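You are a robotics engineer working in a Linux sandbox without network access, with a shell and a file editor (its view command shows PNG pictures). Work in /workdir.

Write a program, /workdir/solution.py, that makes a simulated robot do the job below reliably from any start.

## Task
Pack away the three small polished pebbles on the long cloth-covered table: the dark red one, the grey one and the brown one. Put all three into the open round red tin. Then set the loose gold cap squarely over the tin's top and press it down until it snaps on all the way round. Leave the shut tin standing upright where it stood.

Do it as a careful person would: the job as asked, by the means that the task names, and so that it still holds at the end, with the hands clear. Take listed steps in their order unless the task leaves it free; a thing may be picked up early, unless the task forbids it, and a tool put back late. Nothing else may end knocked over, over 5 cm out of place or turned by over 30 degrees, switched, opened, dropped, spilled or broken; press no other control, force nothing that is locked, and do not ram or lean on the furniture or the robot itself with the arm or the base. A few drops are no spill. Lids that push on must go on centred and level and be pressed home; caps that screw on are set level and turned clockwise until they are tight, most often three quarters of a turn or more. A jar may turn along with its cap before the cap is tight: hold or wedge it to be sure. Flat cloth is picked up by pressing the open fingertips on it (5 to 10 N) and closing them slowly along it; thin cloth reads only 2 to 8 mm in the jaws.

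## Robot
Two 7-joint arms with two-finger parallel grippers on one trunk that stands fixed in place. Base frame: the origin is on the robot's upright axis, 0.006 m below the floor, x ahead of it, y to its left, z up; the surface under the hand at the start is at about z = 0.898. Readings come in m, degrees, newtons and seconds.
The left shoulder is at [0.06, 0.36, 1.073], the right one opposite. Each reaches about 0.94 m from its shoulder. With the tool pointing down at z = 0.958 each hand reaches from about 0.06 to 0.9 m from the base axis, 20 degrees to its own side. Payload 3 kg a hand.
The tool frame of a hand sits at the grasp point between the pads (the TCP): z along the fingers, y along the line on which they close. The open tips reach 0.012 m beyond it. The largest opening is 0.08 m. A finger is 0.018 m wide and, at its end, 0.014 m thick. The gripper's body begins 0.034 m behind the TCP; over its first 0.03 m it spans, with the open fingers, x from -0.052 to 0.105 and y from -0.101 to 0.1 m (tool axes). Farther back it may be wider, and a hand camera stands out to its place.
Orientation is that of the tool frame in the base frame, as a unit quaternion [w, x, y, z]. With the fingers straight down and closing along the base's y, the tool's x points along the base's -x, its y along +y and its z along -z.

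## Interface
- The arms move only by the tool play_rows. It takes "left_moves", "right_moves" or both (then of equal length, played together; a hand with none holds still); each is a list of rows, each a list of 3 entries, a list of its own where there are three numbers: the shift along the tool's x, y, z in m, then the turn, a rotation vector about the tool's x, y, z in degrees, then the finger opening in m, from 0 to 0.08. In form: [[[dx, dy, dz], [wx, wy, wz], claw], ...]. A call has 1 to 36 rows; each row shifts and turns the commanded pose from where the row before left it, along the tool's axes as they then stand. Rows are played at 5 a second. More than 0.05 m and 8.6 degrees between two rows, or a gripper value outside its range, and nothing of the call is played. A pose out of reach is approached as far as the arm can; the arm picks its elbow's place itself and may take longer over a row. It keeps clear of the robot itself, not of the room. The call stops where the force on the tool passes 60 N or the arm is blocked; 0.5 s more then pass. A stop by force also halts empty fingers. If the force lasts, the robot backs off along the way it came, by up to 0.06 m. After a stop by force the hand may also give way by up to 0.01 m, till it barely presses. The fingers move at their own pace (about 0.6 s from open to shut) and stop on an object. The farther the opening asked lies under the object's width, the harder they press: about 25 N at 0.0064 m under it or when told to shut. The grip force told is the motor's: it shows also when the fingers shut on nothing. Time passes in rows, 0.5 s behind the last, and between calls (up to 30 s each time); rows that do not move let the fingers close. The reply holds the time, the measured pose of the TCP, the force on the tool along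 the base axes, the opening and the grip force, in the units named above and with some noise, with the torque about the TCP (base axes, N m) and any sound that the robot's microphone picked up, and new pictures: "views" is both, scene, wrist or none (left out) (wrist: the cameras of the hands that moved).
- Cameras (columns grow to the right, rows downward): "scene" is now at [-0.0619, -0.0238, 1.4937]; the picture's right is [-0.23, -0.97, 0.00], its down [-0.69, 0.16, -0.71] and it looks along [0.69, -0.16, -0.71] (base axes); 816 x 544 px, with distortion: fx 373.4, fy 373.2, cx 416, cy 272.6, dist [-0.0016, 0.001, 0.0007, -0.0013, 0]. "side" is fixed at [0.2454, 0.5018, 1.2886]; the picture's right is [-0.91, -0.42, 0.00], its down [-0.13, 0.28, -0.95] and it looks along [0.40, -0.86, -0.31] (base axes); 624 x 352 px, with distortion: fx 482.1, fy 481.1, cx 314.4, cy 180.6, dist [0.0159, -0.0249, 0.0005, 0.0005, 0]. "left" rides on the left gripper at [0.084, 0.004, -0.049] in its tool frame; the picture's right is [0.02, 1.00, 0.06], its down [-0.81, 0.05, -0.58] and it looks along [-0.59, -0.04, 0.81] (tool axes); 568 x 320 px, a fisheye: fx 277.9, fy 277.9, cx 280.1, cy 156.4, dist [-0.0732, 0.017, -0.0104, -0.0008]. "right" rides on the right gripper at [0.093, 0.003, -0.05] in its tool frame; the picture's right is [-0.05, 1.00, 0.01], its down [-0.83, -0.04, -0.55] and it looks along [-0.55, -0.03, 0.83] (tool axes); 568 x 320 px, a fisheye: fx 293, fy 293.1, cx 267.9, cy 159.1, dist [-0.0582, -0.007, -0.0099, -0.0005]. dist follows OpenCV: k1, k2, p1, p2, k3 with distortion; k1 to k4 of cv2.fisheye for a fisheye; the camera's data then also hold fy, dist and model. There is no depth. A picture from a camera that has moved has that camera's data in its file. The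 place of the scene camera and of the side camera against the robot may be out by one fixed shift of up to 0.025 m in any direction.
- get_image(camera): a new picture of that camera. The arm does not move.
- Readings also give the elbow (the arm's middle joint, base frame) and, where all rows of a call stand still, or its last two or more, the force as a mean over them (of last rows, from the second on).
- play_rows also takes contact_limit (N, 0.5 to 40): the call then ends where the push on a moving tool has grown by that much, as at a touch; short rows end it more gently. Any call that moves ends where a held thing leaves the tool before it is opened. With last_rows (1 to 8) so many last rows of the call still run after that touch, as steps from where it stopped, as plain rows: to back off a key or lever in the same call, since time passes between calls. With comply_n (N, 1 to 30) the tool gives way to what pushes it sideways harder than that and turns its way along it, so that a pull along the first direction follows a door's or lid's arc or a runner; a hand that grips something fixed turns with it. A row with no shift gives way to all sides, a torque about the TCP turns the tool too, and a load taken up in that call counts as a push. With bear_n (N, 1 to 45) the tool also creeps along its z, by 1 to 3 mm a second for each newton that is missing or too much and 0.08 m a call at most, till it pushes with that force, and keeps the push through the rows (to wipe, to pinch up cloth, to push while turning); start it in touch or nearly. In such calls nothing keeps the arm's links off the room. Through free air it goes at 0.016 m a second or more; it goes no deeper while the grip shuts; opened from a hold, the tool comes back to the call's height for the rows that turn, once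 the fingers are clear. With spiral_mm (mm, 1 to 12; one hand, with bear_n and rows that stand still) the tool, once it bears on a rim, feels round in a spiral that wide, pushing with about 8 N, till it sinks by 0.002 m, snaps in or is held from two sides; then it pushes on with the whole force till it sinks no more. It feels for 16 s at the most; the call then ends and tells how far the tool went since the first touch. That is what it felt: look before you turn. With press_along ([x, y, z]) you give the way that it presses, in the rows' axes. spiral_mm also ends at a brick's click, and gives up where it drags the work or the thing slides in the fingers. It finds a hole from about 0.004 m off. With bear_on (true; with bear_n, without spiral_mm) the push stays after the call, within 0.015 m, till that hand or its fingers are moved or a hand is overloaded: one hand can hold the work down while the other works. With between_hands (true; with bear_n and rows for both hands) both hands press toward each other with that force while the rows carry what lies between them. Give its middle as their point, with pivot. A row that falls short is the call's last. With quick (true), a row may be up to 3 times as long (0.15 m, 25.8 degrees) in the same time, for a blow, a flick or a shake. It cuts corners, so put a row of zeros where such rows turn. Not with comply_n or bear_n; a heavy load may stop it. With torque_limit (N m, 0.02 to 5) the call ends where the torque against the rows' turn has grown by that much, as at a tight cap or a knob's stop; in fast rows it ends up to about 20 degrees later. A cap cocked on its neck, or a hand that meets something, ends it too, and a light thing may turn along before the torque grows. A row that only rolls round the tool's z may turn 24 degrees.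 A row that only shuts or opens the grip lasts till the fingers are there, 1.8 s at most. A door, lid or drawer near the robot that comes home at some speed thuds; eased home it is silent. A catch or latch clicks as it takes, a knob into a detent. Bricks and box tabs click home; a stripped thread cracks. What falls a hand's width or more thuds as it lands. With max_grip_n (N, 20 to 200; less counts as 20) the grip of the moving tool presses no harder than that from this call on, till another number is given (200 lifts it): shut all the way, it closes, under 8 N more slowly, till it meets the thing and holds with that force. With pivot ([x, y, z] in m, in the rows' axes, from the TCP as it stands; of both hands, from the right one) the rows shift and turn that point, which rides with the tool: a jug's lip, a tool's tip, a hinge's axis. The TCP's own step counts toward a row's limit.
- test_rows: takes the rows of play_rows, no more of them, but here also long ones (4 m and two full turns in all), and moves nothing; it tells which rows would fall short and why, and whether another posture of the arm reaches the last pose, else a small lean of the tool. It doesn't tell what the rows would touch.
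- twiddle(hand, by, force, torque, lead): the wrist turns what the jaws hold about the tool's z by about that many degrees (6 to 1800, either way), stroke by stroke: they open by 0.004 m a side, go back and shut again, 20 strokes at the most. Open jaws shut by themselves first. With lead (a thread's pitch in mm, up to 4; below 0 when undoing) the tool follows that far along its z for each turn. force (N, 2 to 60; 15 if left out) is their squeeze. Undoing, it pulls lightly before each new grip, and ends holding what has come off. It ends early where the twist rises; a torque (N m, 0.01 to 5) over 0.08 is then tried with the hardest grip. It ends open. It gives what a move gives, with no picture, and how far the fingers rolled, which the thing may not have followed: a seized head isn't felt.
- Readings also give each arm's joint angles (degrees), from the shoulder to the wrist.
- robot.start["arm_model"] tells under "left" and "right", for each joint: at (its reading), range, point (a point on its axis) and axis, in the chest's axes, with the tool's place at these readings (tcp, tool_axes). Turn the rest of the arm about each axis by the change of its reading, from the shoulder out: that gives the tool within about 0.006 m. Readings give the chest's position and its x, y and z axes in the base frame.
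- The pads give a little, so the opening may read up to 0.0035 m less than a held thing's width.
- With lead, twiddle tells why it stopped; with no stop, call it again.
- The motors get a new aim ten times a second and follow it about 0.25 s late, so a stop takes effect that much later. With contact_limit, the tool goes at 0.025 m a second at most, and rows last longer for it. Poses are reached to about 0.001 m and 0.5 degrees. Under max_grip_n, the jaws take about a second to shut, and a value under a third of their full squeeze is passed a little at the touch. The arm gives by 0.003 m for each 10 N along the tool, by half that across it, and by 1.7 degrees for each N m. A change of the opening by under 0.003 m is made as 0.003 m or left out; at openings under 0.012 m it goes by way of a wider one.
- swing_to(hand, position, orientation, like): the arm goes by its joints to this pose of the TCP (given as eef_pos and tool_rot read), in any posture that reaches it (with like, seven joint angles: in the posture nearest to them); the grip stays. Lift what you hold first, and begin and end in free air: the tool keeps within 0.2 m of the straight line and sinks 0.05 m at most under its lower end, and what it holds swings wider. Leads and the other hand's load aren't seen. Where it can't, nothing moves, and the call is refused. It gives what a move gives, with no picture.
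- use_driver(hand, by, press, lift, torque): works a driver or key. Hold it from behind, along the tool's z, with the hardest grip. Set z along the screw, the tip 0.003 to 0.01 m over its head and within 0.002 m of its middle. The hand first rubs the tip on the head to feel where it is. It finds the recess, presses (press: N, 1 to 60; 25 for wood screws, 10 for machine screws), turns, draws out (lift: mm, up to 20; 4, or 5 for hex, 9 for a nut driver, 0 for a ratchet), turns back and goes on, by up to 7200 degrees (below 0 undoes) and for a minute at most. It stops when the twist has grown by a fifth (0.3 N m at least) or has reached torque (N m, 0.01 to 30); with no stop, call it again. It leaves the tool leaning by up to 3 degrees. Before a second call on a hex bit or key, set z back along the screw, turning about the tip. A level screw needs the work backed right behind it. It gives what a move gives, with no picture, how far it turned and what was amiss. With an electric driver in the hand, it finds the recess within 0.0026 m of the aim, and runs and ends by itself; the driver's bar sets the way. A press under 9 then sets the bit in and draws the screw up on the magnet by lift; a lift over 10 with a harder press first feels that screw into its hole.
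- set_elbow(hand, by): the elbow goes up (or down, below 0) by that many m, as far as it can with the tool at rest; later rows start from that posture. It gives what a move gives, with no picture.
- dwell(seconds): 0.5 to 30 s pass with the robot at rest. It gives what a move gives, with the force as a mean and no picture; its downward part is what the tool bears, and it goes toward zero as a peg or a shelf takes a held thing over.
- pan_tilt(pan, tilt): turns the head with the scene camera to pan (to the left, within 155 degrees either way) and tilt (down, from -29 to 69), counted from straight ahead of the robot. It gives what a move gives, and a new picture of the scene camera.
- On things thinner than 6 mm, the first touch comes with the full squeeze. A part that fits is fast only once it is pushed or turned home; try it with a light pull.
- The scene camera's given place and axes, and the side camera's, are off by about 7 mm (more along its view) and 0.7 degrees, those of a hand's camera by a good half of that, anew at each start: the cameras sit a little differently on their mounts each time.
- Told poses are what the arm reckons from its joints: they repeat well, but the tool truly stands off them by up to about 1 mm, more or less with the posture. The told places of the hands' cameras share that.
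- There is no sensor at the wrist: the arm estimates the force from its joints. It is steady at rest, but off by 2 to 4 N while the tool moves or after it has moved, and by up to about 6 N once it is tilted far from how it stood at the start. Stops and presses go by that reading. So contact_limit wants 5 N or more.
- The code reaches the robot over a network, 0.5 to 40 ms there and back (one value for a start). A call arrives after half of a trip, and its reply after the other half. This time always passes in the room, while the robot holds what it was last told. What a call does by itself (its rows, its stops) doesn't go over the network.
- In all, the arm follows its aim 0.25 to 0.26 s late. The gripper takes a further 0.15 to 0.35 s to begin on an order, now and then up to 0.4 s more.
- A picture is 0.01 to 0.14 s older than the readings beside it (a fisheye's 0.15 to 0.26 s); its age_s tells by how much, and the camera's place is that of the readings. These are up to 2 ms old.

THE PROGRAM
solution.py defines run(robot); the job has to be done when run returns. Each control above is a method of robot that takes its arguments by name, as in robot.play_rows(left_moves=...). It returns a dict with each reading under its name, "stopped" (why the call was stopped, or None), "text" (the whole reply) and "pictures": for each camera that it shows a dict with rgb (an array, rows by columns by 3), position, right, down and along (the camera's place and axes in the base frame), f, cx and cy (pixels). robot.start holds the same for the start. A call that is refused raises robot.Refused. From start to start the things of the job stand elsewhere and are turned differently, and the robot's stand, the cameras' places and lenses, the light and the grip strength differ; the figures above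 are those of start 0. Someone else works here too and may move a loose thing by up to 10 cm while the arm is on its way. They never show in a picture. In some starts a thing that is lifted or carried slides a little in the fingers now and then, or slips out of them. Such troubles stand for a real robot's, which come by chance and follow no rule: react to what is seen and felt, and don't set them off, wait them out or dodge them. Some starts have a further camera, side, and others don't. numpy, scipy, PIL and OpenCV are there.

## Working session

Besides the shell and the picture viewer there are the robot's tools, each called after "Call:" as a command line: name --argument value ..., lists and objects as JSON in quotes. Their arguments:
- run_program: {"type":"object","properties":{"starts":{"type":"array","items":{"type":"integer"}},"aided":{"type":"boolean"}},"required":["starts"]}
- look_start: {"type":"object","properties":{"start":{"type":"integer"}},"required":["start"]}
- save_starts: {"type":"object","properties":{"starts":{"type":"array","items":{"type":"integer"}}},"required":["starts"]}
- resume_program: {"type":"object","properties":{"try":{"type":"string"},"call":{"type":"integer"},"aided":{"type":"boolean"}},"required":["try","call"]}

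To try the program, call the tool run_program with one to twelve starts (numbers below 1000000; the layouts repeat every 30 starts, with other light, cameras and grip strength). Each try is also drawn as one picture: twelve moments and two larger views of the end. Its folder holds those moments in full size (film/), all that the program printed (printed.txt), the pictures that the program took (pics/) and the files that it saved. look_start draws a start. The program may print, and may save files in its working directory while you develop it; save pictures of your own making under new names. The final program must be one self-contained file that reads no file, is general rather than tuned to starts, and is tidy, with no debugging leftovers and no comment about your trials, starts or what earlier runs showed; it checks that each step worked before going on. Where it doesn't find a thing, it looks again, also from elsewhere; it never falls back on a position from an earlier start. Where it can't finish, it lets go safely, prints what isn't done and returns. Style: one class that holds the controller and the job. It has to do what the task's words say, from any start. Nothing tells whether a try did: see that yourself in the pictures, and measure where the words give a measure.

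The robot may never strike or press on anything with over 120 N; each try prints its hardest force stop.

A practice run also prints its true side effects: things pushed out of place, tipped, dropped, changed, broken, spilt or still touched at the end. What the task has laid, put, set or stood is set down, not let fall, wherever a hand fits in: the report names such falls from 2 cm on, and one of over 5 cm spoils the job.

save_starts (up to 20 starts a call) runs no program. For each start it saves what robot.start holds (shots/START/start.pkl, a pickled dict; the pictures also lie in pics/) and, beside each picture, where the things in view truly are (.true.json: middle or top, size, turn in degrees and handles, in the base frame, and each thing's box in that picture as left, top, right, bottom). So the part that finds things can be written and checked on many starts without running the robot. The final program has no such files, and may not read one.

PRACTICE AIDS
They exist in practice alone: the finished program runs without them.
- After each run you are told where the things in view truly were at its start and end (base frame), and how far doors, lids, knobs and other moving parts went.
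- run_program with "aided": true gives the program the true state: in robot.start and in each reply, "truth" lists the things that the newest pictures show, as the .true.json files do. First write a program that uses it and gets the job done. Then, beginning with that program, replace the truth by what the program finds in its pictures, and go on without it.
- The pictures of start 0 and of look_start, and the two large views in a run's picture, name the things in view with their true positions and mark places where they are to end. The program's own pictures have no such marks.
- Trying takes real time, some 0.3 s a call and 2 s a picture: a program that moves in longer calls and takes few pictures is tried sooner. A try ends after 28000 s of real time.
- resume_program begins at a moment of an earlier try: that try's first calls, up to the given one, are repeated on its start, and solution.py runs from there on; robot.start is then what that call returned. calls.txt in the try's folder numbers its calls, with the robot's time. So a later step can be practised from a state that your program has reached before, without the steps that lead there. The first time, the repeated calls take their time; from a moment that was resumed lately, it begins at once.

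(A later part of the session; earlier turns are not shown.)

View /tmp/m.png

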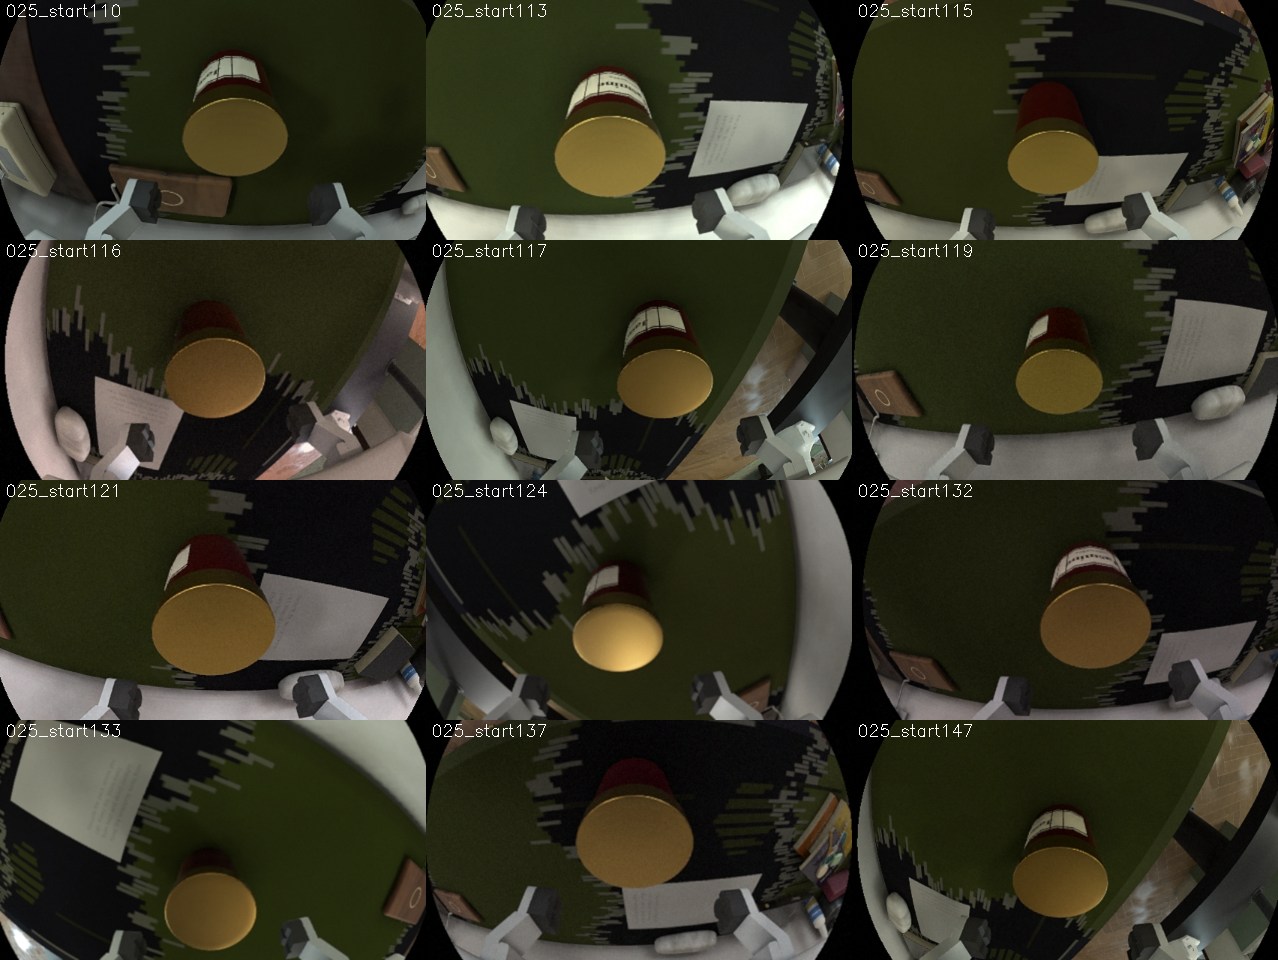

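View /workdir/runs/025_start115/film.png

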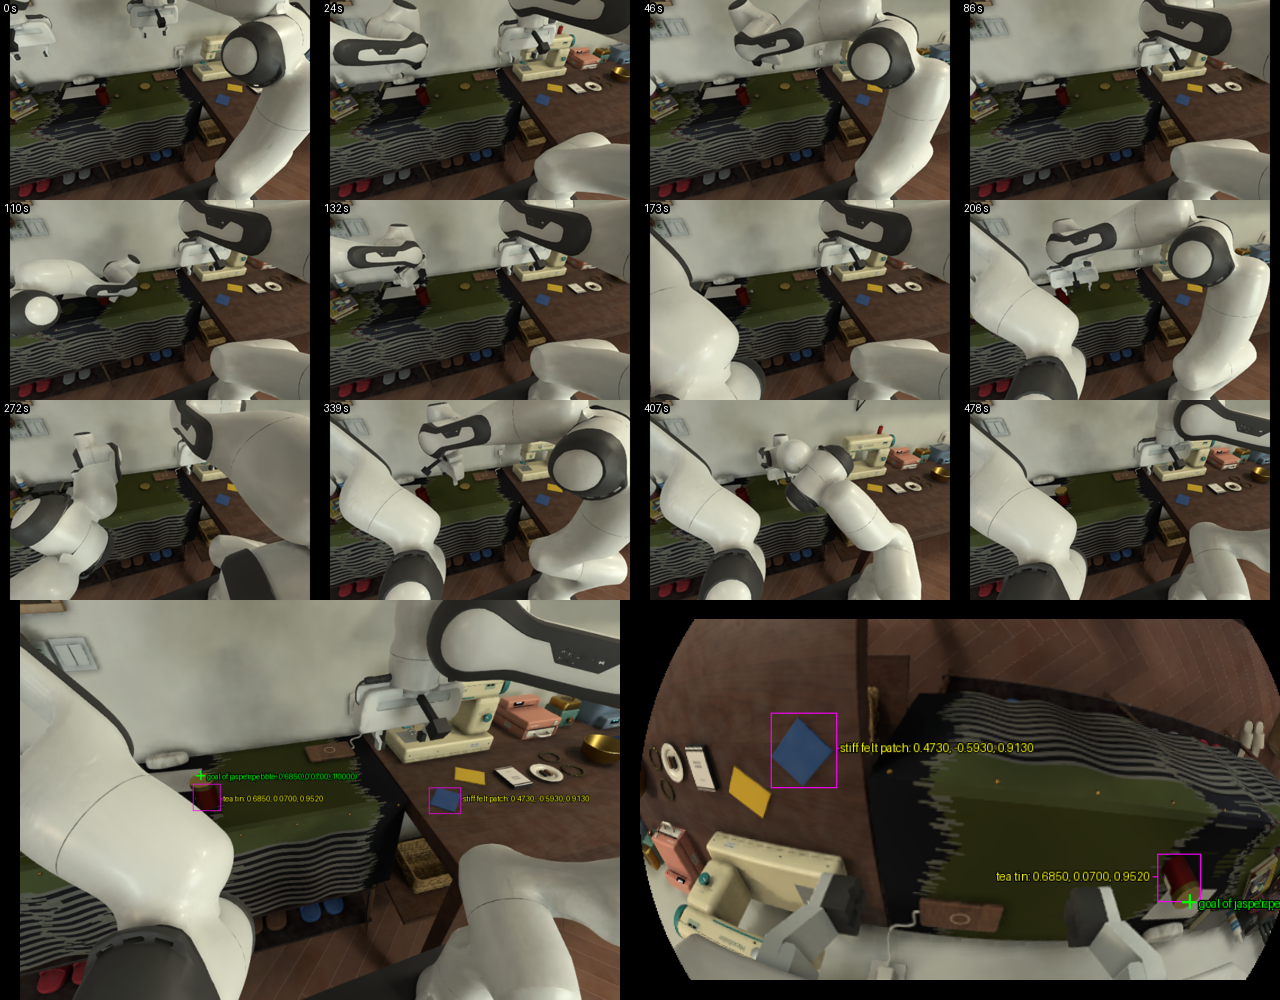

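View /workdir/runs/025_start110/film.png

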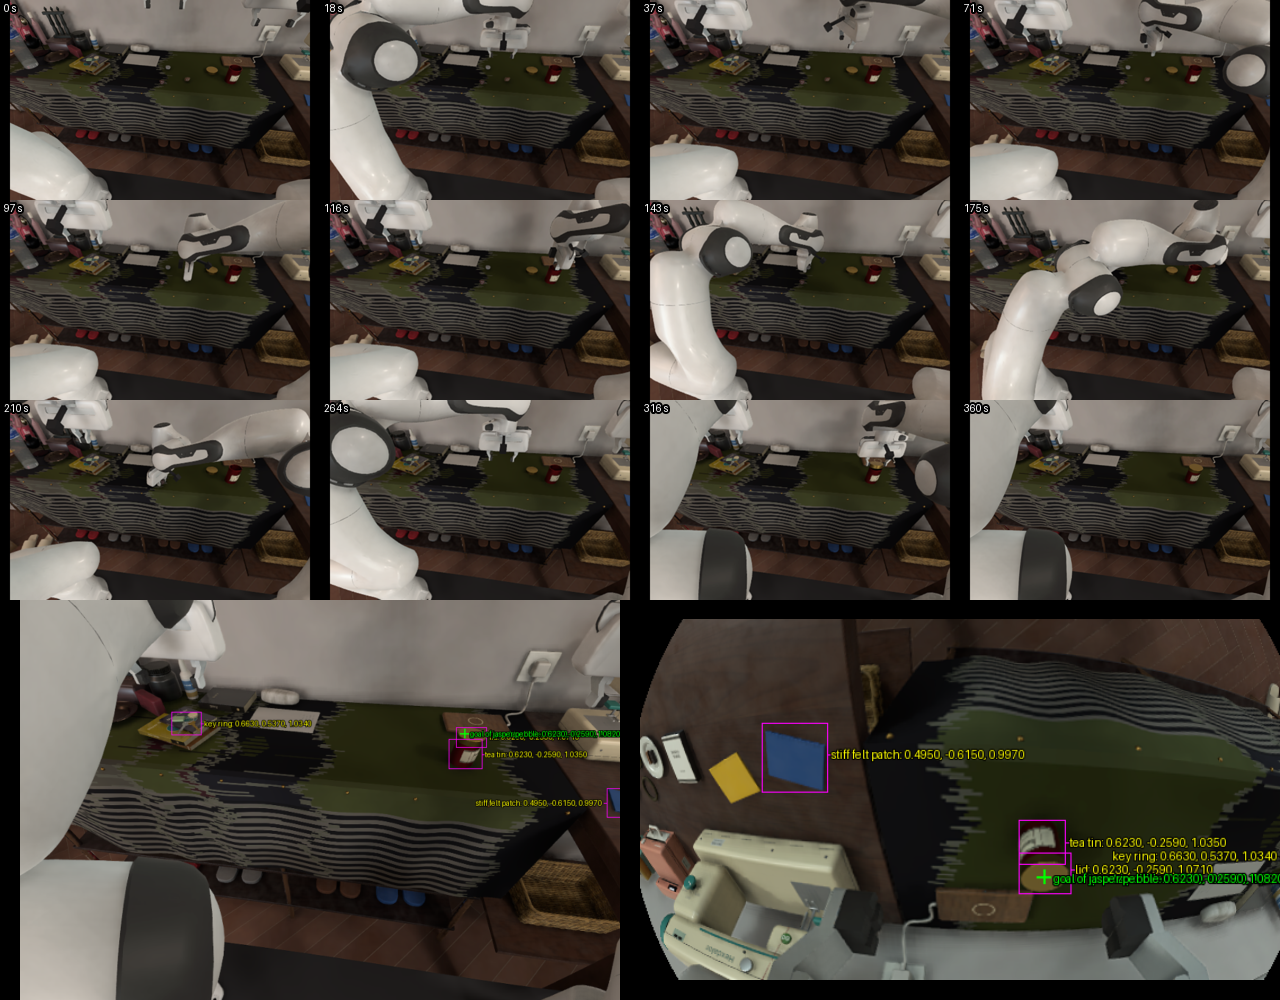

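```bash
cd /workdir && head -5 runs/025_start115/calls.txt | cut -c1-260; echo ...; grep -n -i -E "left the tool|thud|snap|pop|slip" runs/025_start115/calls.txt | cut -c1-400; echo; for d in runs/025_*; do echo "$d $(cmp -s $d/solution.py solution.py && echo same) snap=$(grep -c -i snap $d/calls.txt) | $(tr '\n' '|' < $d/printed.txt)"; done; echo; grep -n -E "open\(|pickle|imwrite|truth|np\.load|np\.save|TODO|debug" solution.py; grep -n "print(" solution.py; grep -n "#" solution.py; cp solution.py dev/solution_025_final_12of12.py
```

```text
1 1.7 s play_rows
2 1.8 s get_image
3 3.5 s play_rows
4 3.5 s get_image
5 5.2 s play_rows
...

runs/025_start110 same snap=0 | The three pebbles are in the tin and its cap has snapped on.|
runs/025_start113 same snap=0 | The three pebbles are in the tin and its cap has snapped on.|
runs/025_start115 same snap=0 | Setback: the grey pebble slipped out of the fingers|The three pebbles are in the tin and its cap has snapped on.|
runs/025_start116 same snap=0 | The three pebbles are in the tin and its cap has snapped on.|
runs/025_start117 same snap=0 | The three pebbles are in the tin and its cap has snapped on.|
runs/025_start119 same snap=0 | The three pebbles are in the tin and its cap has snapped on.|
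runs/025_start121 same snap=0 | The three pebbles are in the tin and its cap has snapped on.|
runs/025_start124 same snap=0 | The three pebbles are in the tin and its cap has snapped on.|
runs/025_start132 same snap=0 | The three pebbles are in the tin and its cap has snapped on.|
runs/025_start133 same snap=0 | The three pebbles are in the tin and its cap has snapped on.|
runs/025_start137 same snap=0 | The three pebbles are in the tin and its cap has snapped on.|
runs/025_start147 same snap=0 | The three pebbles are in the tin and its cap has snapped on.|

1107:            print("Setback:", setback)
1121:            print("The three pebbles are in the tin and its cap has snapped on.")
1123:            print(f"Not done: the tin is not seen to be shut; pebbles left out: {sum(self.wanted.values())}.")
57:    # ---- Moving the arms
185:    # ---- Choosing poses and ways
343:    # ---- Cameras
430:    # ---- The table, and how the cameras sit
536:    # ---- Finding the tin and the cap
652:    # ---- Finding the pebbles
768:    # ---- Looking about
865:    # ---- Taking and putting
936:    # ---- The pebbles
964:    # ---- The cap
1067:    # ---- The job
```

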